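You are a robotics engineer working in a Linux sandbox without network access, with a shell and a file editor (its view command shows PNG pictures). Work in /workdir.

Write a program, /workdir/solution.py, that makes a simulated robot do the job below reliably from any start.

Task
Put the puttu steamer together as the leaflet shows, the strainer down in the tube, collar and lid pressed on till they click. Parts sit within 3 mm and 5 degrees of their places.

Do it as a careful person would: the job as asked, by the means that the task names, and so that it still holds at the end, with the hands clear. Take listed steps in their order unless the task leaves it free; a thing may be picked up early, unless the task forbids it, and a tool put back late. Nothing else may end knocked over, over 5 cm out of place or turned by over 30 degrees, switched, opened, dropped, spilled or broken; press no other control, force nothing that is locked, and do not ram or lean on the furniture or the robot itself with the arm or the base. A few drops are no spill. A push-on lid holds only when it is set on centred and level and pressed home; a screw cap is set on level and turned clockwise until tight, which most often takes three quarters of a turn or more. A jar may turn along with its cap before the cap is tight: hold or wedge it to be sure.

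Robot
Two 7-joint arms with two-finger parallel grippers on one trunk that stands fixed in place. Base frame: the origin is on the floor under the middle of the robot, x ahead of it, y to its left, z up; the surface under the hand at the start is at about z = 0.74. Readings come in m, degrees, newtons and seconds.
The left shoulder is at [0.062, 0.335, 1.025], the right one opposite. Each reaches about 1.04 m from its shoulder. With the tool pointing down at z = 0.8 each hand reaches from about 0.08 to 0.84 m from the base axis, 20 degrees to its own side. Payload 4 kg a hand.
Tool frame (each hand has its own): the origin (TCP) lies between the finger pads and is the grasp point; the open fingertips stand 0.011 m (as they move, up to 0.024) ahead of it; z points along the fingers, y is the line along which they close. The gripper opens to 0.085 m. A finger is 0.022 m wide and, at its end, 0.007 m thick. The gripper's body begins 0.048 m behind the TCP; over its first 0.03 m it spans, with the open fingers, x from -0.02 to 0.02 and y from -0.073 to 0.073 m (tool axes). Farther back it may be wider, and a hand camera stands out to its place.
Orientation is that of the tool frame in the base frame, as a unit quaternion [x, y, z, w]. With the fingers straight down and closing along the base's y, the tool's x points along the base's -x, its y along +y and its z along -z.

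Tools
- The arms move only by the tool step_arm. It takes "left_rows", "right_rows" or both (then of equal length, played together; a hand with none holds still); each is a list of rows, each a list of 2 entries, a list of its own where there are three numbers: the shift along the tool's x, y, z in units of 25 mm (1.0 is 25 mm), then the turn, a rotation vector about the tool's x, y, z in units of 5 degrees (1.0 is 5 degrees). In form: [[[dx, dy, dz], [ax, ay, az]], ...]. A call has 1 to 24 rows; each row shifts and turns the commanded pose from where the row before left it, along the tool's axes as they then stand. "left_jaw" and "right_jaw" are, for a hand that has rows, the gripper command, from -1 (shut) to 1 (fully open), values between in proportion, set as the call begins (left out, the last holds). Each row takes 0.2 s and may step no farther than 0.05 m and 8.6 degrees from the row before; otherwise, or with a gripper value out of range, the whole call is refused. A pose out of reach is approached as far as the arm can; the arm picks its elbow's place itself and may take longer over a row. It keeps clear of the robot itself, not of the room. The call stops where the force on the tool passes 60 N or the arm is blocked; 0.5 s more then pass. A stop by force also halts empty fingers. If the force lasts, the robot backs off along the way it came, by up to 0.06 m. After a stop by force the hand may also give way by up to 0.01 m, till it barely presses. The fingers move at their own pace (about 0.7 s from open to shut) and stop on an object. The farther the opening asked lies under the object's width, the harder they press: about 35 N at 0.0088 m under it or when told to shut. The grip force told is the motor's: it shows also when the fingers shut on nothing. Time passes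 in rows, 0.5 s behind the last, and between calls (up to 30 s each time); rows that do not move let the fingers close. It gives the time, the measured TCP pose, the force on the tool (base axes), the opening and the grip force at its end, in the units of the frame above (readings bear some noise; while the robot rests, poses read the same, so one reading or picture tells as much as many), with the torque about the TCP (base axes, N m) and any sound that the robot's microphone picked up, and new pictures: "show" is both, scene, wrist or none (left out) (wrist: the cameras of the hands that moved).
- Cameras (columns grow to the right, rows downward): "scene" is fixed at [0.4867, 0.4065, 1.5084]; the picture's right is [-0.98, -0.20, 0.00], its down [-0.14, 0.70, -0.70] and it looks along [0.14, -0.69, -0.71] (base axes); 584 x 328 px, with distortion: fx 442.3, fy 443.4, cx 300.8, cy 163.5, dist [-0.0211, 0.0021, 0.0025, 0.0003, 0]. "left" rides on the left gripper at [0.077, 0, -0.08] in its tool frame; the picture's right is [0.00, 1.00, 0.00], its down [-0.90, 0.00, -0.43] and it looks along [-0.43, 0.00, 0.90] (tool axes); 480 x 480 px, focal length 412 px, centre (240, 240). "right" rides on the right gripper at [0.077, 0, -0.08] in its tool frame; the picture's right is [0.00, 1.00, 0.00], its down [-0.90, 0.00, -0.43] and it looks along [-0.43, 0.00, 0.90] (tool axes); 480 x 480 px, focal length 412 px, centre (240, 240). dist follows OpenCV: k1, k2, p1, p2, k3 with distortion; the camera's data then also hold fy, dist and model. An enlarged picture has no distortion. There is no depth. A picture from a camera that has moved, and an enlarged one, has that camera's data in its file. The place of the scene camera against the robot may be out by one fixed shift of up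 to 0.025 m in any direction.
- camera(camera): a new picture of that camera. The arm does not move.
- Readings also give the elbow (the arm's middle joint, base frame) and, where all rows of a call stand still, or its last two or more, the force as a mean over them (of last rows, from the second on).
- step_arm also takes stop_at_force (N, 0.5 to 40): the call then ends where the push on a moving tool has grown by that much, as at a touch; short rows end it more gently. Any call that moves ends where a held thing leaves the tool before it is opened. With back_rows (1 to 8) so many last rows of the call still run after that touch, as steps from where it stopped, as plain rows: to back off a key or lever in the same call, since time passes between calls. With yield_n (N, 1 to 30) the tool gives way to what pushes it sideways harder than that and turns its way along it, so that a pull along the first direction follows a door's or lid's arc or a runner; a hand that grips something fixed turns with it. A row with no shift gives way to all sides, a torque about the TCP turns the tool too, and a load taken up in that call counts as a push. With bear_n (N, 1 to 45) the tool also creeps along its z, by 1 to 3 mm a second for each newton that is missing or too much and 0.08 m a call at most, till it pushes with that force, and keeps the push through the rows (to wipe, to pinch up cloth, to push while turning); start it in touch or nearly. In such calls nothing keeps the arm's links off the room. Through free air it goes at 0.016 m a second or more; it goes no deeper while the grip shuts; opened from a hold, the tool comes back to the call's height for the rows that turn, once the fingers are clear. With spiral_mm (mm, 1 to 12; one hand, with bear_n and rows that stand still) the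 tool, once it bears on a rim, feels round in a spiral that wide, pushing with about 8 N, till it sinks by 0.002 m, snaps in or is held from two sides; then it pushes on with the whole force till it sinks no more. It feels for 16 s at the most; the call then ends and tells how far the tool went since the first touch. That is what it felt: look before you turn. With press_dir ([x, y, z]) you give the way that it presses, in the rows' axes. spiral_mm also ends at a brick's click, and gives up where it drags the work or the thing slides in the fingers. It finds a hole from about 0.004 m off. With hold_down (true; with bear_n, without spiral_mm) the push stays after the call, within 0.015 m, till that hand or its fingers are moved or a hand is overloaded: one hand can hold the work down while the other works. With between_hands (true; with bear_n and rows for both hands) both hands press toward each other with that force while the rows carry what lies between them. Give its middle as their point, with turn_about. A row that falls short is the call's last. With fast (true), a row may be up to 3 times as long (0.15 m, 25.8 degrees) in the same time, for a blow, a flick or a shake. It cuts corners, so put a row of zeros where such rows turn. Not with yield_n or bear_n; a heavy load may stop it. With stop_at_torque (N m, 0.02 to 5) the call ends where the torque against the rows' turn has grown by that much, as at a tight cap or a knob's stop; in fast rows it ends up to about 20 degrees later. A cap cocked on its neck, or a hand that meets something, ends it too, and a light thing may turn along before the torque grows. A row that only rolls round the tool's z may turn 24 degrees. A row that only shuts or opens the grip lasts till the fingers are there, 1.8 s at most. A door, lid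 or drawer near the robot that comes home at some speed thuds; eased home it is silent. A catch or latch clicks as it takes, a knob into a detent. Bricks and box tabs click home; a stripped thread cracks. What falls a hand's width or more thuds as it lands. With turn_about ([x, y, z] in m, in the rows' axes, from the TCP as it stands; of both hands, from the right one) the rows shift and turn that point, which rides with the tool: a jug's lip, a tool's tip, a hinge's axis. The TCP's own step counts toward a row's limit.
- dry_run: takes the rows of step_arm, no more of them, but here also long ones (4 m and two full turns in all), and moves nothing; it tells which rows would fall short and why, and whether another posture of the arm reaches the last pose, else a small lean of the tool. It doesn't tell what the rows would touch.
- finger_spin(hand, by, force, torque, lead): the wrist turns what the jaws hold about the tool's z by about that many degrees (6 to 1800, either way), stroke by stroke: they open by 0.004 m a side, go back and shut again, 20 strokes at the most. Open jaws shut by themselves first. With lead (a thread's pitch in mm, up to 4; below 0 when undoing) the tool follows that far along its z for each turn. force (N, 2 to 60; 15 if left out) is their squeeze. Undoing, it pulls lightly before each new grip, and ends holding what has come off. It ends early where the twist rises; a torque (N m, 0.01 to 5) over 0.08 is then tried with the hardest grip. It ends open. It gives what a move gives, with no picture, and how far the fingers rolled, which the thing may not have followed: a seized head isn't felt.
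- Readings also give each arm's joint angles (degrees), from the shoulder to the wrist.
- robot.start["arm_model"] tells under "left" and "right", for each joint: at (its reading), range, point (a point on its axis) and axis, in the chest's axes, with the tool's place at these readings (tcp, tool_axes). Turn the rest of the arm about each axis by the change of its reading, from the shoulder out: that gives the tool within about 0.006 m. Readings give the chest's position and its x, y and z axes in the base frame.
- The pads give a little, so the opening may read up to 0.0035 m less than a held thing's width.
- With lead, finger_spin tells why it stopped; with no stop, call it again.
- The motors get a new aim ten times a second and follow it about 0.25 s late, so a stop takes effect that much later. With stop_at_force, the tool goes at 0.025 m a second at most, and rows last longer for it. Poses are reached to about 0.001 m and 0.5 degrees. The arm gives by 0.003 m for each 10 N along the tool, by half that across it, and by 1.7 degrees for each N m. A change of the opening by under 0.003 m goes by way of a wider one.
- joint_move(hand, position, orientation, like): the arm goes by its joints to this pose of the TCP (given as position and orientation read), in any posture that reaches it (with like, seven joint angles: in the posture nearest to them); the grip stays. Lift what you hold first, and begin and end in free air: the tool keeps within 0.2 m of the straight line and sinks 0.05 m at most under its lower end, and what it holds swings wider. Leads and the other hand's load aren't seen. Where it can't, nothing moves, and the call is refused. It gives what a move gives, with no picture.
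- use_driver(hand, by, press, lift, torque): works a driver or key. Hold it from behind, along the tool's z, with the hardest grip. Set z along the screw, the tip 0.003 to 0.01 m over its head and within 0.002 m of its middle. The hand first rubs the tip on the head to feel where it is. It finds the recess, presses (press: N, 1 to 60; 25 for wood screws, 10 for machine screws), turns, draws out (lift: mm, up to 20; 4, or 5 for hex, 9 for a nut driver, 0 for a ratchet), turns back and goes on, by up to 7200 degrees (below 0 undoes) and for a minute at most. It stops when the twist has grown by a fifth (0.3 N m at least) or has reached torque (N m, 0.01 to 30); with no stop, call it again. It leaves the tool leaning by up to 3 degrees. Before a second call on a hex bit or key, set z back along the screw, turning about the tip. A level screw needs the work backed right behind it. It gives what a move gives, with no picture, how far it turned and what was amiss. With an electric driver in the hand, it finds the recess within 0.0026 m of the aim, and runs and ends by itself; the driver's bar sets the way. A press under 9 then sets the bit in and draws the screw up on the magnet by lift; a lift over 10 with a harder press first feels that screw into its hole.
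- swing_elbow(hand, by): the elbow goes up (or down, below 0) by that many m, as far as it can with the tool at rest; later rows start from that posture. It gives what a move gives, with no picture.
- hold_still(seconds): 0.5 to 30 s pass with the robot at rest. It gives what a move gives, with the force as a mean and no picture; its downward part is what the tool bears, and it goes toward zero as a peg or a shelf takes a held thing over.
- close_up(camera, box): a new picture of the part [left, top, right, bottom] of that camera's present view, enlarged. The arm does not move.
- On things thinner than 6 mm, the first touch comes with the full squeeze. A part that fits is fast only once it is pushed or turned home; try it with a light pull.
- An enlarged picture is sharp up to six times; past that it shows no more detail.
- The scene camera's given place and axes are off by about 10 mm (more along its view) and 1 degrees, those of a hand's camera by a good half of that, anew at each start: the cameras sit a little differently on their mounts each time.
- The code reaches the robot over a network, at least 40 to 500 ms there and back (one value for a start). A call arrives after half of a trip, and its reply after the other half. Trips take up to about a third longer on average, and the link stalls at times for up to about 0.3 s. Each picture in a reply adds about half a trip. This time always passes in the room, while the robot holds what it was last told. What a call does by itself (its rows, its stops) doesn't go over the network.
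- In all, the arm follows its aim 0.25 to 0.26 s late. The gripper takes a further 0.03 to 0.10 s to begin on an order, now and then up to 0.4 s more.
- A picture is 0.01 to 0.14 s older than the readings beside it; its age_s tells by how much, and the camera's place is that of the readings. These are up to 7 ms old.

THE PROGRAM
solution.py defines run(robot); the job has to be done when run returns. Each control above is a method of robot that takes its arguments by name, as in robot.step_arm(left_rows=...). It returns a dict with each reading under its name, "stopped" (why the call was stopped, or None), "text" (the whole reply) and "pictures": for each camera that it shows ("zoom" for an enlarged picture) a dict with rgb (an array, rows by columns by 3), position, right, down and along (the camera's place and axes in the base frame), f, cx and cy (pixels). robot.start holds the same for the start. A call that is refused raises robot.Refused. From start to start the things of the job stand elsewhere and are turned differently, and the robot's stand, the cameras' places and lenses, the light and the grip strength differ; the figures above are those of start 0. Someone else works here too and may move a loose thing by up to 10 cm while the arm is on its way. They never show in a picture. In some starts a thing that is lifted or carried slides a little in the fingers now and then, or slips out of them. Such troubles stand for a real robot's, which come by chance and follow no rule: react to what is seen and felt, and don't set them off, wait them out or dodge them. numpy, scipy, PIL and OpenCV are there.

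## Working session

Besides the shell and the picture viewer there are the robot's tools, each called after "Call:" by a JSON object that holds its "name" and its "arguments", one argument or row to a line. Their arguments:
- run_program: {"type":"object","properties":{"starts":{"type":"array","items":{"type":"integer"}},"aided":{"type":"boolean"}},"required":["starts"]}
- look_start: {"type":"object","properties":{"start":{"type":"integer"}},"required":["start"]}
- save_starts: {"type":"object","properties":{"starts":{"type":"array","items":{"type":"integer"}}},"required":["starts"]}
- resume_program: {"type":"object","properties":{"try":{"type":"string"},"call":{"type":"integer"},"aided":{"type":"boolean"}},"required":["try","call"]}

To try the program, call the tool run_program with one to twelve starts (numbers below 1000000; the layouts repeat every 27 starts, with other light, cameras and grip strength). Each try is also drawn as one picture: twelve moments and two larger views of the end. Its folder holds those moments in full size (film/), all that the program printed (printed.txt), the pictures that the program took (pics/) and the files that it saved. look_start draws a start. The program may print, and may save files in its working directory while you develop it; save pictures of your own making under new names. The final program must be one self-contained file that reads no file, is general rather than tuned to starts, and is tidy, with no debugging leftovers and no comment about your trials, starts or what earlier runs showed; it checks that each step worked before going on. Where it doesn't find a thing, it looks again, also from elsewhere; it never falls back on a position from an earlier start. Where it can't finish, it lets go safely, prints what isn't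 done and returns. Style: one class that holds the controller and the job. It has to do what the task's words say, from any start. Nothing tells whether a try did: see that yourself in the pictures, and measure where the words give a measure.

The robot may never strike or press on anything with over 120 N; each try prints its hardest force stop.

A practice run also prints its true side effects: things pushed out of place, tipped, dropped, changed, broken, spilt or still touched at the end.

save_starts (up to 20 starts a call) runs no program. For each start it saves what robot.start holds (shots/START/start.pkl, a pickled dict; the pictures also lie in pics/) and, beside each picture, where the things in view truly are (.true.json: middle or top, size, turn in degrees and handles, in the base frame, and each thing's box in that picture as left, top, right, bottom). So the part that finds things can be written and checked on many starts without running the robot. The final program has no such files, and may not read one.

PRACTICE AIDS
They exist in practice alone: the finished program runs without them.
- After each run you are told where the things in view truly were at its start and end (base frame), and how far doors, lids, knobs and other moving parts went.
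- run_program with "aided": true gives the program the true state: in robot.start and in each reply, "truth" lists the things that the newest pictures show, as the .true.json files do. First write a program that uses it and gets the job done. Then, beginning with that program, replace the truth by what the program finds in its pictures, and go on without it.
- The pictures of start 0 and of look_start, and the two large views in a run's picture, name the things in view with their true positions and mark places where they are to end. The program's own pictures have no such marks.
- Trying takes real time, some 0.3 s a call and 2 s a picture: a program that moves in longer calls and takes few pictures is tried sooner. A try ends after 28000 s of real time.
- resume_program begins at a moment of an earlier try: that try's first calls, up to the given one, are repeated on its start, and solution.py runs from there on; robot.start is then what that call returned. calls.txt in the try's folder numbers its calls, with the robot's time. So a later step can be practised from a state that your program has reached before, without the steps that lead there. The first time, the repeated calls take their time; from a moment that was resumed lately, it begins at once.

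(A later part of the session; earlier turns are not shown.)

```bash
cd /workdir; sed -n 1,420p core.py
```

```text
"""Puts a puttu steamer together: collar on the pot, tube in the collar, strainer in the tube, lid on top.

The right arm works alone and is guided by its hand camera. All parts are round, so each is found by
fitting its circular edges. A pose is a pair (position, axes) in the base frame; a part's position is
the middle of its foot. Lengths are in metres.
"""
from itertools import product

import cv2
import numpy as np
from scipy.spatial.distance import cdist
from scipy.spatial.transform import Rotation

UP = np.array([0.0, 0.0, 1.0])
LEVEL = np.eye(3)
STILL = [[0, 0, 0], [0, 0, 0]]
FULL_OPENING = 0.085
CAMERA_PLACE = np.array([0.077, 0.0, -0.08])
CAMERA_AXES = Rotation.from_euler("ZX", [90, -25.55], degrees=True).as_matrix()
MIDDLE = np.array([0.50, -0.25, 1.10])
MIDDLE_POSE = MIDDLE, Rotation.from_euler("ZYZ", [0, 165, 180], degrees=True).as_matrix()
LEFT_REST = np.array([0.48, 0.36, 1.08])
EASY_POSTURE = [45, 10, 45, 90, -6, 68, 0]
LEAST_ELBOW_BEND = 12
LOOKOUTS = [((0.50, -0.28, 1.10), 0, 15), ((0.56, -0.08, 1.10), 50, 28),
            ((0.64, -0.30, 1.08), -45, 28), ((0.45, -0.15, 1.08), -80, 5)]
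MORE_LOOKOUTS = [((0.42, -0.33, 1.10), -20, 8), ((0.44, -0.02, 1.10), 20, 15),
                 ((0.66, 0.08, 1.06), 30, 35), ((0.68, -0.14, 1.10), 0, 32), ((0.55, -0.36, 1.10), -30, 25)]

# edges: (profile as (radius, height) points, +1 outline or -1 hole, +1 brighter or -1 darker inside, channel)
# body: the cylinders (radius, bottom, top) that make up the part
# on, seat: what carries it and how high over the counter its foot then is
# width, tips, opening: how wide it is where the pads take it, the fingertips' height there and their opening before
# span: the opening that puts both fingertips on its top; leans: how far the hand may lean while it sets the part in
# swings: whether it can tip in the pads
# rests: (tilt, height of its middle) for each way that it can lie; settles: the tilt from which it falls back upright
# across: (width, heights along its axis, slant of the pads to that axis as a sine) for taking it from any side
PARTS = {
    "pot": dict(
        edges=[([(0.039, 0.110)], 1, 0, "grey"), ([(0.0323, 0.110)], 1, 0, "grey")],
        body=[(0.076, 0, 0.060), (0.068, 0.060, 0.075), (0.056, 0.075, 0.090), (0.040, 0.090, 0.110)], seat=0.0),
    "collar": dict(
        edges=[([(0.0389, 0.023), (0.0386, 0.012)], 1, 1, "red"), ([(0.023, 0.021), (0.0236, 0.0)], -1, -1, "red")],
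        body=[(0.032, 0, 0.012), (0.039, 0.012, 0.024)], on="pot", seat=0.098, clicks=True,
        width=0.078, tips=0.013, opening=0.085, span=0.055, leans=55, swings=True,
        rests=[(180, 0.012), (90, 0.039)], settles=75, across=(0.078, [0.018], 0.05)),
    "tube": dict(
        edges=[([(0.029, 0.155)], 1, 1, "grey"), ([(0.0272, 0.155)], 1, -1, "grey")],
        body=[(0.023, 0, 0.018), (0.029, 0.018, 0.155)], on="collar", seat=0.1045, clicks=False,
        width=0.058, tips=0.128, opening=0.080, span=0.049, leans=45, swings=False,
        rests=[(90, 0.029)], settles=4, across=(0.058, [0.135, 0.11, 0.085, 0.06, 0.035], 0.05)),
    "strainer": dict(
        edges=[([(0.0252, 0.0026)], 1, 1, "grey"), ([(0.0068, 0.1196), (0.0068, 0.107)], 1, 0, "grey")],
        body=[(0.025, 0, 0.003), (0.0027, 0.003, 0.106), (0.007, 0.106, 0.122)], on="tube", seat=0.126, clicks=False,
        width=0.014, tips=0.108, opening=0.045, span=0.0, leans=20, swings=True,
        rests=[(99, 0.016)], settles=8, across=(0.0054, [0.08, 0.06, 0.04, 0.025], 0.05)),
    "lid": dict(
        edges=[([(0.0302, 0.015), (0.0318, 0.001)], 1, 0, "grey"), ([(0.0112, 0.036), (0.0112, 0.027)], 1, -1, "grey")],
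        body=[(0.0315, 0, 0.015), (0.011, 0.026, 0.039)], on="tube", seat=0.2455, clicks=True,
        width=0.022, tips=0.023, opening=0.050, span=0.0, leans=55, swings=True,
        rests=[(133, 0.020), (180, 0.0195)], settles=50, across=(0.062, [0.007], 1)),
}
STEPS = ["collar", "tube", "strainer", "lid"]
ATTEMPTS = 10
LIGHT_PUSH = 3


class Setback(Exception):
    """A step did not work and has to begin again."""


def turn(vector):
    return cv2.Rodrigues(np.asarray(vector, float))[0]


def turn_between(a, b):
    return Rotation.from_matrix(b @ a.T).as_rotvec()


def hand_axes(heading, lean):
    """The tool's axes with the camera on top and the fingers leaning from straight down toward the heading."""
    return Rotation.from_euler("ZYZ", [heading, 180 - lean, 180], degrees=True).as_matrix()


def heading_of(axes):
    return np.degrees(np.arctan2(axes[0, 1], -axes[1, 1]))


def lean_of(axes):
    return np.degrees(np.arctan2(axes[2, 0], -axes[2, 2]))


def tilt_of(axes):
    return np.degrees(np.arccos(np.clip(axes[2, 2], -1, 1)))


def height_of(name):
    return PARTS[name]["body"][-1][2]


def fingertip(opening):
    """How far the fingertips stand ahead of the TCP."""
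    return np.sqrt(0.057 ** 2 - max(opening / 2 - 0.005, 0) ** 2) - 0.033


def jaw_for(opening):
    return float(np.clip(2 * opening / FULL_OPENING - 1, -1, 1))


def hand_balls(opening):
    """Balls (x, y, z, radius) in the tool frame that together cover the hand and wrist."""
    balls = [(0, 0, -0.09, 0.044), (0, 0, -0.14, 0.047), (0, 0, -0.20, 0.048), (0, 0, -0.26, 0.048),
             (0.083, 0, -0.09, 0.022), (-0.045, 0, -0.095, 0.026)]
    for side in (-1, 1):
        balls += [(x, side * (opening / 2 + 0.004), fingertip(opening) - back, 0.0065)
                  for x in (-0.0055, 0.0055) for back in (0.0055, 0.018)]
        balls += [(0, side * (opening / 2 + 0.011), -0.025, 0.016), (0, side * (0.03 + opening / 4), -0.06, 0.023),
                  (0.06, side * 0.025, -0.145, 0.028)]
    return np.array(balls)


def part_balls(name, pose):
    """Points on the part's body, as balls of no size."""
    profile = [(radius, z) for radius, bottom, top in PARTS[name]["body"]
               for z in np.r_[np.arange(bottom, top, 0.03), top]]
    return np.pad(circles(profile, 12).reshape(-1, 3) @ pose[1].T + pose[0], ((0, 0), (0, 1)))


def cylinders(name, foot):
    """The upright part as cylinders (x, y, radius, bottom, top)."""
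    return [(foot[0], foot[1], radius, foot[2] + bottom, foot[2] + top) for radius, bottom, top in PARTS[name]["body"]]


def distances(points, things, farthest=0.1):
    """How far each point is from the nearest of the upright cylinders; below zero within one."""
    low, high = points.min(0) - farthest, points.max(0) + farthest
    middle, radius, top = things[:, :2], things[:, 2:3], things[:, 4]
    things = things[(top > low[2]) & ((middle + radius > low[:2]) & (middle - radius < high[:2])).all(1)]
    side = cdist(points[:, :2], things[:, :2]) - things[:, 2]
    over = np.maximum(points[:, 2:] - things[:, 4], things[:, 3] - points[:, 2:])
    return np.where((side > 0) & (over > 0), np.hypot(side, over), np.maximum(side, over)).min(1, initial=farthest)


def seen_from(frame, pose):
    return frame[1].T @ (pose[0] - frame[0]), frame[1].T @ pose[1]


def touch_pose(point, axes, opening):
    """The hand's pose that has the fingertips on the vertical through the point, their lower edge at its height."""
    return point + 0.011 * abs(axes[2, 0]) * UP - axes[:, 2] * fingertip(opening), axes


def pinch_pose(point, axes, width):
    """The hand's pose that has the pads on the vertical through the point, their lower edge at its height."""
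    return touch_pose(point, axes, width)[0] + 0.008 * axes[:, 2] * (1, 1, 0), axes


def grasp_pose(name, foot, axes):
    return pinch_pose(foot + PARTS[name]["tips"] * UP, axes, PARTS[name]["width"])


def straight_path(start, goals, step):
    poses = [start]
    for position, axes in goals:
        p0, axes0 = poses[-1]
        spin = turn_between(axes0, axes)
        n = int(max(np.linalg.norm(position - p0) / step, np.degrees(np.linalg.norm(spin)) / 8)) + 1
        poses += [(p0 + (position - p0) * k / n, turn(spin * k / n) @ axes0) for k in range(1, n + 1)]
    return poses


def ways_between(start, goal):
    """Yields gaps to keep and waypoints to try: first ways over the top, then ways that rise round the sides."""
    halfway = ((start[0] + goal[0]) / 2, turn(turn_between(start[1], goal[1]) / 2) @ start[1])
    ahead = turn(-np.radians(heading_of(goal[1])) * UP) @ goal[1]
    detours = [halfway, ((halfway[0] + MIDDLE) / 2, halfway[1]), (MIDDLE, ahead), MIDDLE_POSE]
    levels = max(start[0][2], goal[0][2]) + np.arange(0, 0.25, 0.04)
    upright = sorted(product((1, 0.5, 0), repeat=2), key=sum, reverse=True)
    for gap, z, (lift, drop), (place, axes) in product((0.025, 0.01), levels, upright, detours):
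        yield gap, [(start[0] + lift * (z - start[0][2]) * UP, start[1]), (np.r_[place[:2], z], axes),
                    (goal[0] + drop * (z - goal[0][2]) * UP, goal[1]), goal]
    random = np.random.default_rng(0)
    for gap in np.linspace(0.025, 0.008, 1000):
        steps = random.uniform((-0.15, -0.15, 0), (0.04, 0.15, 0.1), (3, 3)) * random.uniform(0.1, 1, (3, 1))
        out, aside, back = steps + np.outer(0.6 * np.hypot(*steps[:, :2].T), UP)
        nudged = start[0] + np.r_[random.uniform(-0.03, 0.03, 2), 0]
        yield gap, [(nudged, start[1]), (nudged + out, start[1]), (halfway[0] + (out + back) / 2 + aside, halfway[1]),
                    (goal[0] + back, goal[1]), goal]


def rows_along(poses):
    return [[(a0.T @ (p1 - p0) / 0.025).tolist(), (np.degrees(a0.T @ turn_between(a0, a1)) / 5).tolist()]
            for (p0, a0), (p1, a1) in zip(poses, poses[1:])]


def project(view, points):
    x = (points - view["place"]) @ view["axes"]
    return view["centre"] + view["f"] * x[..., :2] / np.maximum(x[..., 2:], 1e-3)


def sample(image, pixels):
    at = pixels.reshape(len(pixels), -1, 2).astype(np.float32)
    values = cv2.remap(image, at, None, cv2.INTER_LINEAR, borderMode=cv2.BORDER_REPLICATE)
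    return values.reshape(pixels.shape[:-1] + image.shape[2:])


def slope_across(image, pixels, direction):
    return (sample(image, pixels - 0.75 * direction) - sample(image, pixels + 0.75 * direction)) / 1.5


def edge_merit(image, pixels, normals, polarity):
    """Near 1 where an edge with that normal lies within a pixel, near 0 or below elsewhere."""
    normals = normals[..., None, :]
    line = pixels[..., None, :] + np.array([[-0.8], [0], [0.8]]) * normals
    across, along = slope_across(image, line, normals), slope_across(image, line, normals[..., ::-1] * (1, -1))
    if polarity:
        across = (across * polarity).clip(0)
    return ((across ** 2 - 2 * along ** 2) / (across ** 2 + along ** 2 + 4)).max(-1)


def blank_out(view, points):
    """Marks the picture as hidden behind the convex thing with these corners."""
    hull = cv2.convexHull(project(view, points).clip(-5000, 5000).round().astype(np.int32))
    view["free"] = cv2.fillConvexPoly(view["free"].copy(), hull, 0)


def blank_part(view, name, pose):
    for radius, bottom, top in PARTS[name]["body"]:
        rims = circles([(radius + 0.003, bottom), (radius + 0.003, top)], 24).reshape(-1, 3)
        blank_out(view, rims @ pose[1].T + pose[0])


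def circles(profile, count):
    angle = np.linspace(0, 2 * np.pi, count, endpoint=False)
    return np.array([np.column_stack([r * np.cos(angle), r * np.sin(angle), np.full(count, z)]) for r, z in profile])


def outline(view, edge, pose):
    """The points of an edge in the part's frame, their pixels and their outward normals in the picture."""
    profile, side = edge[:2]
    local = circles(profile, int(np.clip(profile[0][0] * 3000, 32, 96)))
    pixels = project(view, local @ pose[1].T + pose[0])
    normals = (np.roll(pixels[0], -1, 0) - np.roll(pixels[0], 1, 0))[:, ::-1] * (1, -1)
    normals /= np.linalg.norm(normals, axis=1, keepdims=True).clip(1e-9)
    normals *= np.sign(((pixels[0] - pixels[0].mean(0)) * normals).sum())
    outermost = np.argmax(side * (pixels * normals).sum(2), 0), np.arange(len(normals))
    return local[outermost], pixels[outermost], normals


def trace(view, name, pose, reach):
    """Looks for the part's edges within reach pixels of where the pose puts them."""
    found = []
    for edge in PARTS[name]["edges"]:
        local, pixels, normals = outline(view, edge, pose)
        shifts = np.arange(-reach - 0.5, reach + 0.51, 0.5)
        slope = slope_across(view[edge[3]], pixels[:, None] + shifts[:, None] * normals[:, None], normals[:, None])
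        slope = slope * edge[2] if edge[2] else abs(slope)
        left, mid, right = slope[:, :-2], slope[:, 1:-1], slope[:, 2:]
        merit = np.sqrt(mid.clip(0)) * (1 - 0.6 * (shifts[1:-1] / (reach + 0.5)) ** 2)
        merit *= (mid >= left) & (mid > right) & (mid > 1.5)
        best = np.arange(len(pixels)), merit.argmax(1)
        shift = shifts[1:-1][best[1]] + 0.25 * (left - right)[best] / np.minimum((left - 2 * mid + right)[best], -1e-6)
        good = (merit[best] > 0) & (sample(view["free"], pixels) > 0)
        found.append((local[good], (pixels + shift[:, None] * normals)[good], normals[good]))
    return [np.concatenate(column) for column in zip(*found)]


def misfit(view, traced, pose):
    """The traced edges' distances from the model in pixels, their change per shift of a point, and the points."""
    local, pixels, normals = traced
    points = local @ pose[1].T + pose[0]
    x = (points - view["place"]) @ view["axes"]
    change = np.column_stack([normals, -(normals * x[:, :2]).sum(1) / x[:, 2]]) * view["f"] / x[:, 2:]
    return ((pixels - project(view, points)) * normals).sum(1), change @ view["axes"].T, points


def fit(view, name, pose, off=0.004, rise=0.001, tilt=1e-4):
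    """Fits the part to the picture; off, rise and tilt are how far its place, height and axis may be wrong."""
    prior = 1 / np.array([0.02, 0.02, rise, tilt, tilt, 1e-4]) ** 2
    pivot = PARTS[name]["edges"][0][0][0][1] * UP
    widest = max(off * view["f"] / np.linalg.norm(pose[0] + pivot - view["place"]), 5)
    moved = np.zeros(6)
    for reach in np.round(2 * np.maximum(widest * 0.65 ** np.arange(np.log(widest) / 0.43 + 1), 1.5)) / 2:
        traced = trace(view, name, pose, reach)
        for _ in range(3):
            distance, change, points = misfit(view, traced, pose)
            centre = pose[0] + pose[1] @ pivot
            jacobian = np.c_[change, np.cross(points - centre, change)]
            weighted = jacobian.T / (1 + (distance / (0.35 * reach)) ** 2) ** 2
            step = np.linalg.solve(weighted @ jacobian + np.diag(prior), weighted @ distance - prior * moved)
            moved += step
            axes = turn(step[3:]) @ pose[1]
            pose = (centre + step[:3] - axes @ pivot, axes)
    merits, shown = [], []
    for edge in PARTS[name]["edges"]:
        _, pixels, normals = outline(view, edge, pose)
        seen = sample(view["free"], pixels) > 0
        merits.append(edge_merit(view[edge[3]], pixels, normals, edge[2])[seen].mean() if seen.sum() > 5 else 0.0)
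        shown.append(seen.mean())
    return dict(name=name, view=view, pose=pose, traced=traced, merits=np.array(merits), shown=np.array(shown))


def ring_places(view, name, level, near, within, count):
    """The likeliest places of the upright part whose foot is at the given level, from its widest edges."""
    edges = PARTS[name]["edges"]
    radius, height = np.mean(edges[0][0], 0)
    radii = [radius] + [e[0][0][0] for e in edges[1:] if abs(e[0][0][1] - height) < 0.005]
    cell = max((view["place"][2] - level - height) / view["f"], 0.0005)
    span = int((within + radius) / cell) + 6
    to_world = np.array([[cell, 0, near[0] - span * cell], [0, cell, near[1] - span * cell], [0, 0, level + height]])
    lens = np.array([[view["f"], 0, view["centre"][0]], [0, view["f"], view["centre"][1]], [0, 0, 1]])
    warp = lens @ view["axes"].T @ (to_world - np.outer(view["place"], UP))
    flat, free = (cv2.warpPerspective(image, warp, (2 * span + 1,) * 2, flags=cv2.INTER_LINEAR | cv2.WARP_INVERSE_MAP)
                  for image in (view[edges[0][3]], view["free"]))
    flat, free = cv2.GaussianBlur(flat, (0, 0), 0.6), cv2.erode(free, None).astype(np.float32)
    gx, gy = cv2.Sobel(flat, -1, 1, 0) / 8, cv2.Sobel(flat, -1, 0, 1) / 8
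    weight = free / (gx ** 2 + gy ** 2 + 4)
    k = np.arange(-int(radius / cell) - 4, int(radius / cell) + 5)
    offset = k + 1j * k[:, None]
    ring = sum(np.exp(-0.5 * (abs(offset) - r / cell) ** 2) for r in radii)
    doubled = ring * np.exp(2j * np.angle(offset))
    pairs = [((gx ** 2 - gy ** 2) * weight, doubled.real), (2 * gx * gy * weight, doubled.imag), (free, ring)]
    cosine, sine, cover = (cv2.filter2D(field, -1, kernel.astype(np.float32), borderType=cv2.BORDER_CONSTANT)
                           for field, kernel in pairs)
    score = (cosine + sine) / np.maximum(cover, 0.6 * ring.sum())
    score *= cv2.circle(np.zeros_like(score), (span, span), int(within / cell), 1, -1)
    places = []
    for _ in range(count):
        _, best, _, spot = cv2.minMaxLoc(score)
        if best > 0.25:
            places.append(to_world @ (*spot, 1) - height * UP)
        cv2.circle(score, spot, int(0.006 / cell), 0, -1)
    return places


def is_steel(found):
    view, (foot, axes) = found["view"], found["pose"]
    radius, height = PARTS[found["name"]]["edges"][0][0][0]
    pixels = project(view, circles([(0.9 * radius, height)], 48)[0] @ axes.T + foot)
    red, _, blue = sample(view["rgb"], pixels).T
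    return np.median((red - blue) / (red + 10)) < 0.3


def sightings(view, name, level, near, within, count=4):
    """The fits of the upright part that the picture bears out, the best first."""
    places = ring_places(view, name, level, near, within, count) + [np.r_[near[:2], level]]
    fits = [fit(view, name, (place, LEVEL), off=0.003) for place in places]
    fits = [f for f in fits if f["merits"][0] > 0.55 and f["merits"][1] > 0.4 and f["shown"].min() > 0.45
            and (name == "collar" or is_steel(f))]
    return sorted(fits, key=lambda f: -f["merits"].sum())


def edge_field(view, name, blur):
    """At each pixel the direction of the edges round it, as a vector of twice their angle, and the pixel's weight."""
    image = view[PARTS[name]["edges"][0][3]]
    gx, gy = cv2.Sobel(image, -1, 1, 0) / 8, cv2.Sobel(image, -1, 0, 1) / 8
    field = np.dstack([gy ** 2 - gx ** 2, -2 * gx * gy]) * (view["free"] / (gx ** 2 + gy ** 2 + 9))[..., None]
    weight = np.maximum(view["free"], np.pad(np.full(np.subtract(image.shape, 8), 0.3), 4))
    return np.dstack([cv2.GaussianBlur(field, (0, 0), blur) * view["free"][..., None], weight]).astype(np.float32)


def wire_frame(name, gap):
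    """Rows (point, direction, end that must face the camera) along the part's flanks and rims, seen from its +y."""
    rows = []
    for radius, bottom, top in PARTS[name]["body"]:
        rows += [(x, 0, z, 0, 0, 1, 0) for x in (-radius, radius) for z in np.arange(bottom + gap / 2, top, gap)]
        rows += [(x, y, z, -y, x, 0, end * (y < 0)) for z, end in ((bottom, -1), (top, 1))
                 for x, y, _ in circles([(radius, 0)], int(6.3 * radius / gap) + 1)[0]]
    return (np.array(rows) - (0, 0, height_of(name) / 2, 0, 0, 0, 0)).astype(np.float32)


def wire_match(view, field, name, wire, states):
    """For each state (middle, yaw, tilt) of the part, the shares of its wire frame on edges and in view."""
    yaw, tilt = states[:, 3:].T
    middle = ((states[:, :3] - view["place"]) @ view["axes"]).astype(np.float32)
    axis = np.column_stack([np.sin(tilt) * np.cos(yaw), np.sin(tilt) * np.sin(yaw), np.cos(tilt)])
    axis = (axis @ view["axes"]).astype(np.float32)
    side = np.cross(axis, middle)
    side /= np.linalg.norm(side, axis=1, keepdims=True).clip(1e-6)
    frame = np.stack([side, np.cross(axis, side), axis], 2)
    points, along = frame @ wire[:, :3].T + middle[..., None], frame @ wire[:, 3:6].T
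    rays = points[:, :2] / points[:, 2:].clip(1e-3)
    dx, dy = (along[:, :2] - rays * along[:, 2:]).transpose(1, 0, 2)
    cosine, sine, weight = sample(field, view["centre"] + view["f"] * rays.transpose(0, 2, 1)).transpose(2, 0, 1)
    match = (cosine * (dx ** 2 - dy ** 2) + sine * 2 * dx * dy) / (dx ** 2 + dy ** 2 + 1e-12)
    _, sight_y, sight_z = np.einsum("nij,ni->jn", frame, -middle)[..., None]
    radius, bottom, top = max(PARTS[name]["body"])
    half = height_of(name) / 2
    to_widest = (wire[:, 2].clip(bottom - half, top - half) - wire[:, 2]) / (sight_z + 1e-9)
    hidden = (to_widest > 1e-4) & (np.hypot(wire[:, 0], wire[:, 1] + to_widest * sight_y) < radius)
    visible = (wire[:, 6] * sight_z >= 0) & ~hidden
    return (np.array([match, weight]) * visible).sum(2) / visible.sum(1)


def best_state(views, name, states):
    """Refines the likeliest of the part's states, coarse to fine; gives the best and its merit."""
    nudges = np.array(list(product((0, -0.01, 0.01), (0, -0.01, 0.01), [0], (0, -0.21, 0.21), [0])))
    for size, keep in ((1, 500), (0.5, 200), (0.25, 40), (0.12, 20), (0.06, 1)):
        fields = [edge_field(view, name, max(4 * size, 0.7)) for view in views]
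        wire = wire_frame(name, 0.012 if size > 0.4 else 0.005)
        tries = states[:, None] + size * nudges[:1 if len(states) > 500 else None]
        match, shown = np.hstack([sum(wire_match(view, field, name, wire, batch) for view, field in zip(views, fields))
                                  for batch in np.array_split(tries.reshape(-1, 5), tries.size // 20000 + 1)])
        merits = (match / np.maximum(shown, min(1.5, 0.6 * len(views)))).reshape(len(states), -1)
        best = np.argsort(-merits.max(1))[:keep]
        states = tries[best, merits[best].argmax(1)]
    return states[0], merits.max()


def pose_of(name, state):
    axes = Rotation.from_euler("ZY", state[3:]).as_matrix()
    return state[:3] - axes[:, 2] * height_of(name) / 2, axes


def stands_out(view):
    """Where the picture is much brighter or more coloured than the counter."""
    bright, dull = cv2.blur(view["rgb"].max(2), (3, 3)), cv2.blur(view["rgb"].min(2), (3, 3))
    return ((bright > 1.8 * np.percentile(bright, 35)) | (bright - dull > 0.25 * (bright + 10))).astype(np.uint8)
```

```bash
cd /workdir; sed -n 420,860p core.py
```

```text
def without_strangers(view):
    """The picture without what can't be a part: brass, and wide bright faces such as the leaflet's and the wall's."""
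    red, green, blue = cv2.blur(view["rgb"], (3, 3)).transpose(2, 0, 1)
    brass = cv2.morphologyEx((green - blue > 0.2 * (red + 30)).astype(np.uint8), cv2.MORPH_OPEN, np.ones((5, 5)))
    bright = cv2.morphologyEx(stands_out(view), cv2.MORPH_CLOSE, np.ones((15, 15)))
    bright *= cv2.dilate(view["free"], np.ones((9, 9)))
    cores = cv2.distanceTransform(bright, cv2.DIST_L2, 5) > 46
    faces = bright * (cv2.distanceTransform(1 - cores.astype(np.uint8), cv2.DIST_L2, 5) < 85)
    return dict(view, free=view["free"] * (1 - cv2.dilate(brass | faces, np.ones((9, 9)))))


class SteamerAssembler:
    def __init__(self, robot):
        self.robot = robot
        self.now = robot.start
        model = robot.start["arm_model"]["right"]
        chest, chest_axes = np.array(robot.start["chest position"]), np.array(robot.start["chest axes"])
        self.model_angles, self.limits = np.array(model["at"]), np.array(model["range"], float)
        self.limits[3, 0] = LEAST_ELBOW_BEND
        self.pivots, self.hinges = np.array(model["point"]) @ chest_axes + chest, np.array(model["axis"]) @ chest_axes
        self.model_pose = (np.array(model["tcp"]) @ chest_axes + chest,
                           Rotation.from_matrix((np.array(model["tool_axes"]) @ chest_axes).T).as_matrix())
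        self.mount_error = np.zeros(6)
        self.sag = np.zeros(3)
        self.counter = 0.74
        self.wall = self.pivots[1, 1] - 0.165
        self.handle = None
        self.view = None
        self.places = {}
        self.sighted = {}
        self.sighted_before = []
        self.clutter = []
        self.held = None
        self.grip_width = 0
        self.in_hand = None
        self.clicks = 0
        self.done = []

    # ---- moving ----

    def call(self, control, **arguments):
        """Works a control and takes in its readings, sounds and picture; returns why it was stopped, if it was."""
        try:
            self.now = getattr(self.robot, control)(**arguments)
        except self.robot.Refused as refusal:
            raise Setback(f"{control} was refused: {refusal}") from refusal
        heard = self.now.get("heard", "")
        self.clicks += heard.count("snap") - heard.count("pop")
        self.view = None
        if "right" in self.now["pictures"]:
            self.view = self.make_view(self.now["pictures"]["right"])
            self.sag = self.view["hand"][0] - self.now["right_position"]
        if self.held and self.now["right_width"] < max(self.grip_width - 0.005, self.grip_width / 2):
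            self.places[self.held] = np.r_[self.held_pose()[0][:2], self.counter]
            lost, self.held = self.held, None
            raise Setback(f"the {lost} slipped out of the fingers")
        return self.now["stopped"]

    def hand(self):
        """The hand's pose; the camera's place includes the arm's sag, which the plain reading lacks."""
        if self.view:
            return self.view["hand"]
        return self.now["right_position"] + self.sag, Rotation.from_quat(self.now["right_orientation"]).as_matrix()

    def move(self, *goals, step=0.04, look=True, **options):
        """Goes through the goals on straight lines; returns whether a touch that was asked for ended the move."""
        rows = rows_along(straight_path(self.hand(), goals, step)) + [STILL] * (2 if look else 0)
        for first in range(0, len(rows), 24):
            show = "wrist" if look and first + 24 >= len(rows) else "none"
            stopped = self.call("step_arm", right_rows=rows[first:first + 24], show=show, **options)
            if stopped and "left the tool" in stopped and not self.held:
                return self.move(*goals, step=step, look=look, **options)
            if stopped and "stop_at_force" not in options:
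                raise Setback(f"the arm was {stopped}")
            if stopped:
                return True
        return False

    def shift(self, by, **options):
        position, axes = self.hand()
        return self.move((position + by, axes), **options)

    def set_fingers(self, opening, look=False):
        self.call("step_arm", right_rows=[STILL] * 3, right_jaw=jaw_for(opening), show="wrist" if look else "none")

    def upward_force(self):
        self.call("hold_still", seconds=2.5)
        return self.now["right_mean force"][2]

    def look(self):
        if not self.view:
            self.call("step_arm", right_rows=[STILL], show="wrist")
        return self.view

    # ---- planning ----

    def forward(self, angles):
        rotation, shift, pivots, hinges = LEVEL, np.zeros(3), np.empty((7, 3)), np.empty((7, 3))
        for i, angle in enumerate(np.radians(angles - self.model_angles)):
            pivots[i], hinges[i] = rotation @ self.pivots[i] + shift, rotation @ self.hinges[i]
            rotation = rotation @ turn(self.hinges[i] * angle)
            shift = pivots[i] - rotation @ self.pivots[i]
        return rotation @ self.model_pose[0] + shift, rotation @ self.model_pose[1], pivots, hinges

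    def rehearse(self, poses, angles):
        """Follows the poses as the arm would; gives the least angle left to a joint's limit, or 0 if it fails."""
        spare, last_room, angles, forearms = np.inf, -np.inf, np.array(angles, float), []
        at_first = abs(angles[:, None] - self.limits)
        for position, axes in poses:
            for _ in range(10):
                p, a, pivots, hinges = self.forward(angles)
                error = np.r_[position - p, 0.3 * cv2.Rodrigues(axes @ a.T)[0].ravel()]
                if error @ error < 1e-6:
                    break
                jacobian = np.r_[np.cross(hinges, p - pivots).T, 0.3 * hinges.T]
                damped = jacobian @ jacobian.T + 1e-4 * np.eye(6)
                angles = angles + np.degrees(jacobian.T @ np.linalg.solve(damped, error))
            else:
                return 0
            elbow, wrist = pivots[3], pivots[5]
            room = min(elbow[1] - self.wall - 0.095, wrist[1] - self.wall - 0.075, np.hypot(*wrist[:2]) - 0.16)
            if room < min(last_room, 0):
                return 0
            last_room = room - 0.002
            forearms.append(np.linspace(elbow, wrist, 7)[3:])
            left = (angles[:, None] - self.limits) * (1, -1)
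            spare = left[left < at_first - 4].min(initial=spare)
        free = room > 0 and distances(np.vstack(forearms), self.obstacles(without=self.held)).min() > 0.07
        return spare if free else 0

    def obstacles(self, without=None):
        """Upright cylinders (x, y, radius, bottom, top) that cover the things on the counter."""
        things = [c for name, foot in self.places.items() if name != without for c in cylinders(name, foot)]
        for out, height in zip(np.linspace(0.08, 0.172, 10), np.linspace(0.071, 0.092, 10)):
            x, y, z = self.places["pot"] + self.handle * out + height * UP
            things.append((x, y, 0.012, z - 0.013, z + 0.008))
        return np.array(things + self.clutter)

    def clearance(self, pose, balls, things):
        """The least gap from the balls, which ride with the hand in that pose, to the things, the wall or the counter.

        The counter's height is known best, so a gap to it counts fourfold.
        """
        centres, radii = pose[0] + balls[:, :3] @ pose[1].T, balls[:, 3]
        gaps = np.minimum(distances(centres, things), centres[:, 1] - self.wall) - radii
        return min(gaps.min(), 4 * (centres[:, 2] - radii - self.counter).min())

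    def route(self, goal, opening):
        """Waypoints to the goal that keep the arm, the hand and its load clear of everything, or None."""
        start, things, balls = self.hand(), self.obstacles(without=self.held), hand_balls(opening)
        if self.held:
            balls = np.r_[balls, part_balls(self.held, self.in_hand)]
        ends = [(pose[0], self.clearance(pose, balls, things) - 0.002) for pose in (start, goal)]
        if ends[1][1] < -0.007:
            return None

        def is_free(pose, gap):
            gaps_at_ends = [least for end, least in ends if np.linalg.norm(pose[0] - end) < 0.13]
            return self.clearance(pose, balls, things) > min([gap] + gaps_at_ends)

        for gap, waypoints in ways_between(start, goal):
            if (all(is_free(pose, gap) for pose in straight_path(start, waypoints, 0.015))
                    and self.rehearse(straight_path(start, waypoints, 0.05), self.now["right_joint angles"]) > 3):
                return waypoints
        return None

    def travel(self, goal, opening=None):
        """Goes to the goal round all obstacles and sets the fingers on the way."""
        widest = max(self.now["right_width"], opening or 0)
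        waypoints = self.route(goal, widest)
        if waypoints is None:
            self.go_to_middle()
            waypoints = self.route(goal, widest)
        if waypoints is None:
            raise Setback("the arm has no free way")
        self.move(*waypoints, **({} if opening is None else {"right_jaw": jaw_for(opening)}))
        miss = seen_from(goal, self.hand())
        if np.linalg.norm(miss[0]) > 0.015 or tilt_of(miss[1]) > 4:
            raise Setback("the arm fell short")

    def go_to_middle(self):
        """Brings the arm to its easy posture, above everything."""
        position, axes = self.hand()
        goals = [(MIDDLE, hand_axes(heading, 15)) for heading in (0, 40, -40)]
        goals.append((np.r_[position[:2], MIDDLE[2]], axes))
        for _ in range(2):
            for goal in goals:
                waypoints = self.route(goal, self.now["right_width"])
                if waypoints:
                    self.move(*waypoints, look=False)
                    return self.take_easy_posture()
            self.call("swing_elbow", hand="right", by=0.15)
        raise Setback("the arm has no free way")

    def take_easy_posture(self):
        orientation = Rotation.from_matrix(MIDDLE_POSE[1]).as_quat().tolist()
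        self.call("joint_move", hand="right", position=MIDDLE.tolist(), orientation=orientation, like=EASY_POSTURE)

    def ease(self, poses):
        """The least spare angle, up to 15 degrees, with which the arm gets from its easy posture through the poses."""
        return min(self.rehearse(straight_path(MIDDLE_POSE, poses, 0.08), EASY_POSTURE), 15)

    def seat_of(self, name):
        return self.places["pot"] + PARTS[name]["seat"] * UP

    def mouth_of(self, name):
        base = PARTS[name]["on"]
        return self.seat_of(base) + height_of(base) * UP

    def stand_off(self, name, axes):
        """Where the held part's foot waits so that the camera sees the whole mouth past it."""
        camera = grasp_pose(name, 0.06 * UP, axes)[0] + axes @ CAMERA_PLACE
        ray = axes @ CAMERA_AXES @ (0, -0.3, 1)
        return self.mouth_of(name) + 0.06 * UP - camera + ray * camera[2] / ray[2]

    def best_heading(self, lean, way_for):
        """The heading at the pot that is easiest on the arm for the poses that way_for(axes) gives, and its ease."""
        outward = self.places["pot"] - self.pivots[1]
        best, palm, things = (-np.inf, 0), hand_balls(FULL_OPENING)[:6], self.obstacles()
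        for heading in np.degrees(np.arctan2(outward[1], outward[0])) + np.array([0, -25, 25, -50, 50, -75, 75]):
            way = way_for(hand_axes(heading, lean))
            if best[0] < 15 and all(self.clearance(pose, palm, things) > 0.005 for pose in way):
                best = max(best, (self.ease(way), heading), key=lambda option: option[0])
        return best

    def pose_at_pot(self, least_lean, pose_for):
        """The easiest pose that pose_for(axes) gives, with no more lean than the arm needs to reach it."""
        for lean in range(least_lean, least_lean + 31, 10):
            ease, heading = self.best_heading(lean, lambda axes: [pose_for(axes)])
            if ease > 5:
                break
        return pose_for(hand_axes(heading, lean))

    def easiest(self, options):
        """Of the options (merit, poses, choice), the choice that is best once the arm's ease counts too, or None."""
        best = (-np.inf, None)
        for merit, way, choice in sorted(options, key=lambda option: -option[0]):
            ease = self.ease(way) if merit + 30 > best[0] else 0
            if ease > 3 and merit + 2 * ease > best[0]:
                best = (merit + 2 * ease, choice)
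        return best[1]

    def safest_grasp(self, name, pose, opening, grasps):
        """Of the grasps (merit, hand's pose, way back), the pose and way that leave most room, or None."""
        things, balls, options = self.obstacles(without=name), hand_balls(opening), []
        for merit, grasp, back in grasps:
            way = [(grasp[0] + out * back, grasp[1]) for out in np.linspace(0.085, 0, 10)]
            gap = min(self.clearance(at, balls, things) for at in way)
            if gap > 0.001:
                load = part_balls(name, seen_from(grasp, pose))
                *load_gaps, at_rest = (self.clearance(at, load, things) for at in way)
                if min(load_gaps) > min(at_rest, 0) - 0.003:
                    merit = merit + 1500 * min(gap, 0.02) + 500 * min(load_gaps + [0.01])
                    options.append((merit, [way[0], grasp], (grasp, back)))
        return self.easiest(options)

    def plan(self, name):
        """The hand's axes and way back for taking the part and its heading for setting the part in, or None."""
        part, foot, grasps, set_headings = PARTS[name], self.places[name], [], {}

        def way_in(axes):
            feet = self.stand_off(name, axes), self.mouth_of(name), self.seat_of(name)
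            return [grasp_pose(name, place, axes) for place in feet]

        for lean in range(0, part["leans"] + 1, 5):
            set_ease, set_headings[lean] = self.best_heading(lean, way_in)
            grasps += [(2 * set_ease - 20 * abs(lean - 10) / part["leans"] - 0.04 * abs(heading) - 0.1 * slant,
                        grasp_pose(name, foot, hand_axes(heading, lean)), -hand_axes(heading, slant)[:, 2])
                       for heading in range(-135, 136, 15) for slant in {0, lean, lean + 20} if set_ease > 3]
        if not grasps:
            raise Setback("the steamer is out of reach")
        choice = self.safest_grasp(name, (foot, LEVEL), part["opening"], grasps)
        if choice is None:
            return None
        (_, axes), back = choice
        return axes, back, set_headings[round(lean_of(axes))]

    def plan_lift(self, name, pose, opening):
        """The hand's pose and way back for taking the part from any side so that it can then be stood upright."""
        (width, heights, slant), axis, grasps = PARTS[name]["across"], pose[1][:, 2], []
        headings = (np.degrees(np.arctan2(axis[1], axis[0])) + np.arange(0, 360, 15)) % 360 - 180
        for height, heading, lean in product(heights, headings[abs(headings) < 150], range(-45, 61, 5)):
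            axes, point = hand_axes(heading, lean), pose[0] + height * axis
            grasp = pinch_pose(np.r_[point[:2], max(point[2] - 0.011, self.counter + 0.003)], axes, width)
            (position, turned), balls = seen_from(pose, grasp), hand_balls(opening)[:6]
            palm_gaps = distances(balls[:, :3] @ turned.T + position, np.array(cylinders(name, 0 * UP))) - balls[:, 3]
            skew = abs(axes[:, 1] @ axis)
            if skew < slant and palm_gaps.min() > 0.003:
                tilt_left = min(tilt_of(hand_axes(0, other) @ turned.T) for other in range(-45, 61, 5))
                stands = tilt_left < PARTS[name]["settles"]
                merit = 25 * stands - 0.3 * tilt_left - 100 * skew ** 2 - 0.04 * abs(heading)
                for roll in (0, -0.35, 0.35):
                    rolled = point + turn(roll * axis) @ (grasp[0] - point), turn(roll * axis) @ axes
                    grasps += [(merit + back[2] - 30 * abs(roll), rolled, back) for back in (UP, -rolled[1][:, 2])]
        choice = self.safest_grasp(name, pose, opening, grasps)
        if choice is None:
            raise Setback(f"there is no safe way to take the {name}")
        return choice

    def plan_landing(self, upright):
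        """The hand's pose that has the held part on a free spot: upright, or else lying and handy to take again."""
        name, things = self.held, self.obstacles(without=self.held)
        load, balls = part_balls(name, self.in_hand)[:, :3], hand_balls(FULL_OPENING)
        xs, ys = np.arange(0.40, 0.61, 0.05), np.arange(self.wall + 0.14, 0.08, 0.05)
        spots = np.array(list(product(xs, ys, [self.counter + 0.02])))
        room = distances(spots, things, 0.14)
        tilt, tolerance = (0, PARTS[name]["settles"]) if upright else (PARTS[name]["rests"][0][0], 6)
        misses = {lean: abs(tilt_of(hand_axes(0, lean) @ self.in_hand[1]) - tilt) for lean in range(-90, 91, 5)}
        leans = [lean for lean, miss in misses.items() if miss < tolerance]
        options = []
        for lean, i, heading in product(leans, np.argsort(-room)[:15], range(-120, 121, 15)):
            axes = hand_axes(heading, lean)
            points, (x, y, _) = load @ axes.T, axes @ self.in_hand[1][:, 2]
            pose = np.r_[spots[i, :2] - points.mean(0)[:2], self.counter - points[:, 2].min()], axes
            next_grasp = [] if upright else [(pose[0] + 0.01 * UP, hand_axes(np.degrees(np.arctan2(-y, -x)), 50))]
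            gap = min(self.clearance(at, balls, things) for at in [pose] + next_grasp)
            if gap > 0.01 and distances(points + pose[0], things).min() > 0.015:
                merit = 500 * min(gap, 0.04) + 200 * room[i] - misses[lean] - 0.15 * abs(heading)
                options.append((merit, [(pose[0] + 0.1 * UP, axes), pose] + next_grasp, pose))
        return self.easiest(options)

    # ---- seeing ----

    def make_view(self, picture):
        rgb = picture["rgb"].astype(np.float32)
        brightness = rgb.sum(2)
        neutral = np.median(rgb[brightness <= np.median(brightness)], 0).clip(1)
        rgb *= neutral.mean() / neutral
        axes = Rotation.from_matrix(np.column_stack([picture[key] for key in ("right", "down", "along")])).as_matrix()
        tool_axes = axes @ CAMERA_AXES.T
        view = dict(told=(np.array(picture["position"]), axes), f=picture["f"], rgb=rgb,
                    centre=np.array([picture["cx"], picture["cy"]]) - 0.5,
                    hand=(picture["position"] - tool_axes @ CAMERA_PLACE, tool_axes),
                    grey=cv2.GaussianBlur(16 * np.sqrt(rgb.mean(2)), (0, 0), 0.7),
                    red=cv2.GaussianBlur(rgb[..., 0] - rgb[..., 1:].max(2), (0, 0), 0.7),
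                    free=np.pad(np.ones(np.subtract(brightness.shape, 8), np.uint8), 4))
        self.correct(view)
        half, tip = self.now["right_width"] / 2, fingertip(self.now["right_width"]) + 0.002
        finger = np.array([(0.013, half - 0.002, tip), (0.013, half + 0.010, tip), (0.013, half - 0.002, -0.05),
                           (0.020, half + 0.030, -0.03), (0.020, half + 0.030, -0.05)])
        for side in (-1, 1):
            blank_out(view, np.r_[finger * (1, side, 1), finger * (-1, side, 1)] @ tool_axes.T + view["hand"][0])
        return view

    def correct(self, view):
        place, axes = view["told"]
        view["place"], view["axes"] = place + axes @ self.mount_error[:3], axes @ turn(self.mount_error[3:])

    def level_of(self, name):
        return self.seat_of(name)[2] if name in self.done else self.counter

    def best_group(self, views, name):
        """The sightings of the part, one a view, that agree best on a place."""
        level, groups = self.level_of(name), []
        seen = [sightings(view, name, level, view["place"] + 0.4 * view["axes"][:, 2], 0.32) for view in views]
        for seed in sum(seen, []):
            near = [[f for f in fits if np.linalg.norm(f["pose"][0] - seed["pose"][0]) < 0.025] for fits in seen]
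            groups.append([fits[0] for fits in near if fits])
        return max(groups, key=lambda group: sum(f["merits"].sum() - 1 for f in group), default=[])

    def calibrate(self):
        """Fits the camera's mounting error and the counter's height to all sightings; returns the parts' places."""
        groups = list(self.sighted.values()) + self.sighted_before
        start = np.r_[np.zeros(6), 0.74, np.ravel([np.mean([f["pose"][0][:2] for f in group], 0) for group in groups])]
        prior = 20 / np.r_[[0.005] * 3, [0.008] * 3, 0.001, [1.0] * 2 * len(groups)] ** 2
        x = np.r_[self.mount_error, self.counter, start[7:]]
        for softness in (8, 4, 2, 1, 1, 0.7, 0.7):
            matrix, vector = np.diag(prior), prior * (start - x)
            for i, group in enumerate(groups):
                foot = np.r_[x[7 + 2 * i:9 + 2 * i], x[6]]
                for found in group:
                    view = found["view"]
                    self.correct(view)
                    distance, change, points = misfit(view, found["traced"], (foot, LEVEL))
                    jacobian = np.zeros((len(distance), len(x)))
                    jacobian[:, :3] = -change @ view["axes"]
                    jacobian[:, 3:6] = -np.cross(points - view["place"], change) @ view["axes"]
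                    jacobian[:, 6], jacobian[:, 7 + 2 * i:9 + 2 * i] = change[:, 2], change[:, :2]
                    weighted = jacobian.T / (1 + (distance / softness) ** 2)
                    matrix, vector = matrix + weighted @ jacobian, vector + weighted @ distance
            x += np.linalg.solve(matrix, vector)
            self.mount_error, self.counter = x[:6].copy(), x[6]
        self.correct(self.view)
        return {name: np.r_[x[7 + 2 * i:9 + 2 * i], x[6]] for i, name in enumerate(self.sighted)}

    def find_handle(self, views):
        """The direction of the pot's handle, from its two long edges."""
        angle = np.radians(np.arange(0, 360, 0.5))
        way = np.column_stack([np.cos(angle), np.sin(angle), 0 * angle])[:, None]
        out, height = np.linspace((0.085, 0.072), (0.172, 0.092), 24).T
        spine = self.places["pot"] + way * out[:, None] + np.outer(height, UP)
        score = 0
        for view in views:
            for side in (-0.01, 0.01):
                pixels = project(view, spine + side * np.cross(UP, way))
                normals = (pixels[:, -1:] - pixels[:, :1])[..., ::-1] * (1, -1)
                normals /= np.linalg.norm(normals, axis=2, keepdims=True)
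                score += (edge_merit(view["grey"], pixels, normals, 0) * (sample(view["free"], pixels) > 0)).mean(1)
        return way[np.argmax(score), 0]

    def find_wall(self, views):
        """The y of the bright wall that ends the dark counter on the right."""
        ys = np.arange(-0.35, -0.75, -0.002)
        x, y = np.meshgrid(np.arange(0.35, 0.8, 0.005), ys)
        strips = []
        for view in views:
            pixels = project(view, np.dstack([x, y, np.full_like(x, self.counter)]))
            strips.append(np.ma.array(sample(view["grey"], pixels), mask=sample(view["free"], pixels) == 0))
        profile = np.ma.median(np.ma.hstack(strips), 1).filled(np.inf)
        return ys[np.argmax(np.r_[profile[:-1] > 1.25 * np.median(profile[:30]), True])] + 0.012

    def get_ready(self):
        """Takes the left hand out of the way and turns the right one round, away from the wall."""
        left = np.array(self.now["left_position"]), Rotation.from_quat(self.now["left_orientation"]).as_matrix()
        if left[0][1] < 0.3:
            self.call("step_arm", left_rows=rows_along(straight_path(left, [(LEFT_REST, left[1])], 0.04)))
        way, inward = -np.sign(self.now["right_joint angles"][6]), MIDDLE - (0.04, 0, 0.02)
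        heading = heading_of(self.hand()[1])
        self.move((inward, hand_axes(heading + 25 * way, 0)), (inward, hand_axes(heading + 100 * way, 0)),
                  MIDDLE_POSE, look=False)
        self.take_easy_posture()

    def survey(self):
        """Finds all parts, the handle and the wall, and calibrates the camera on the way."""
        views = []
        for lookouts in (LOOKOUTS, MORE_LOOKOUTS):
            for position, heading, lean in lookouts:
                self.move((np.array(position), hand_axes(heading, lean)))
                views.append(self.look())
            for _ in range(2):
                groups = {name: self.best_group(views, name) for name in PARTS}
                self.sighted = {name: group for name, group in groups.items() if group}
                if self.sighted:
                    self.places = self.calibrate()
                for view in views:
                    self.correct(view)
            if min(map(len, groups.values())) > 1:
                break
        if "pot" not in self.places:
            raise Setback("the pot was not found")
```

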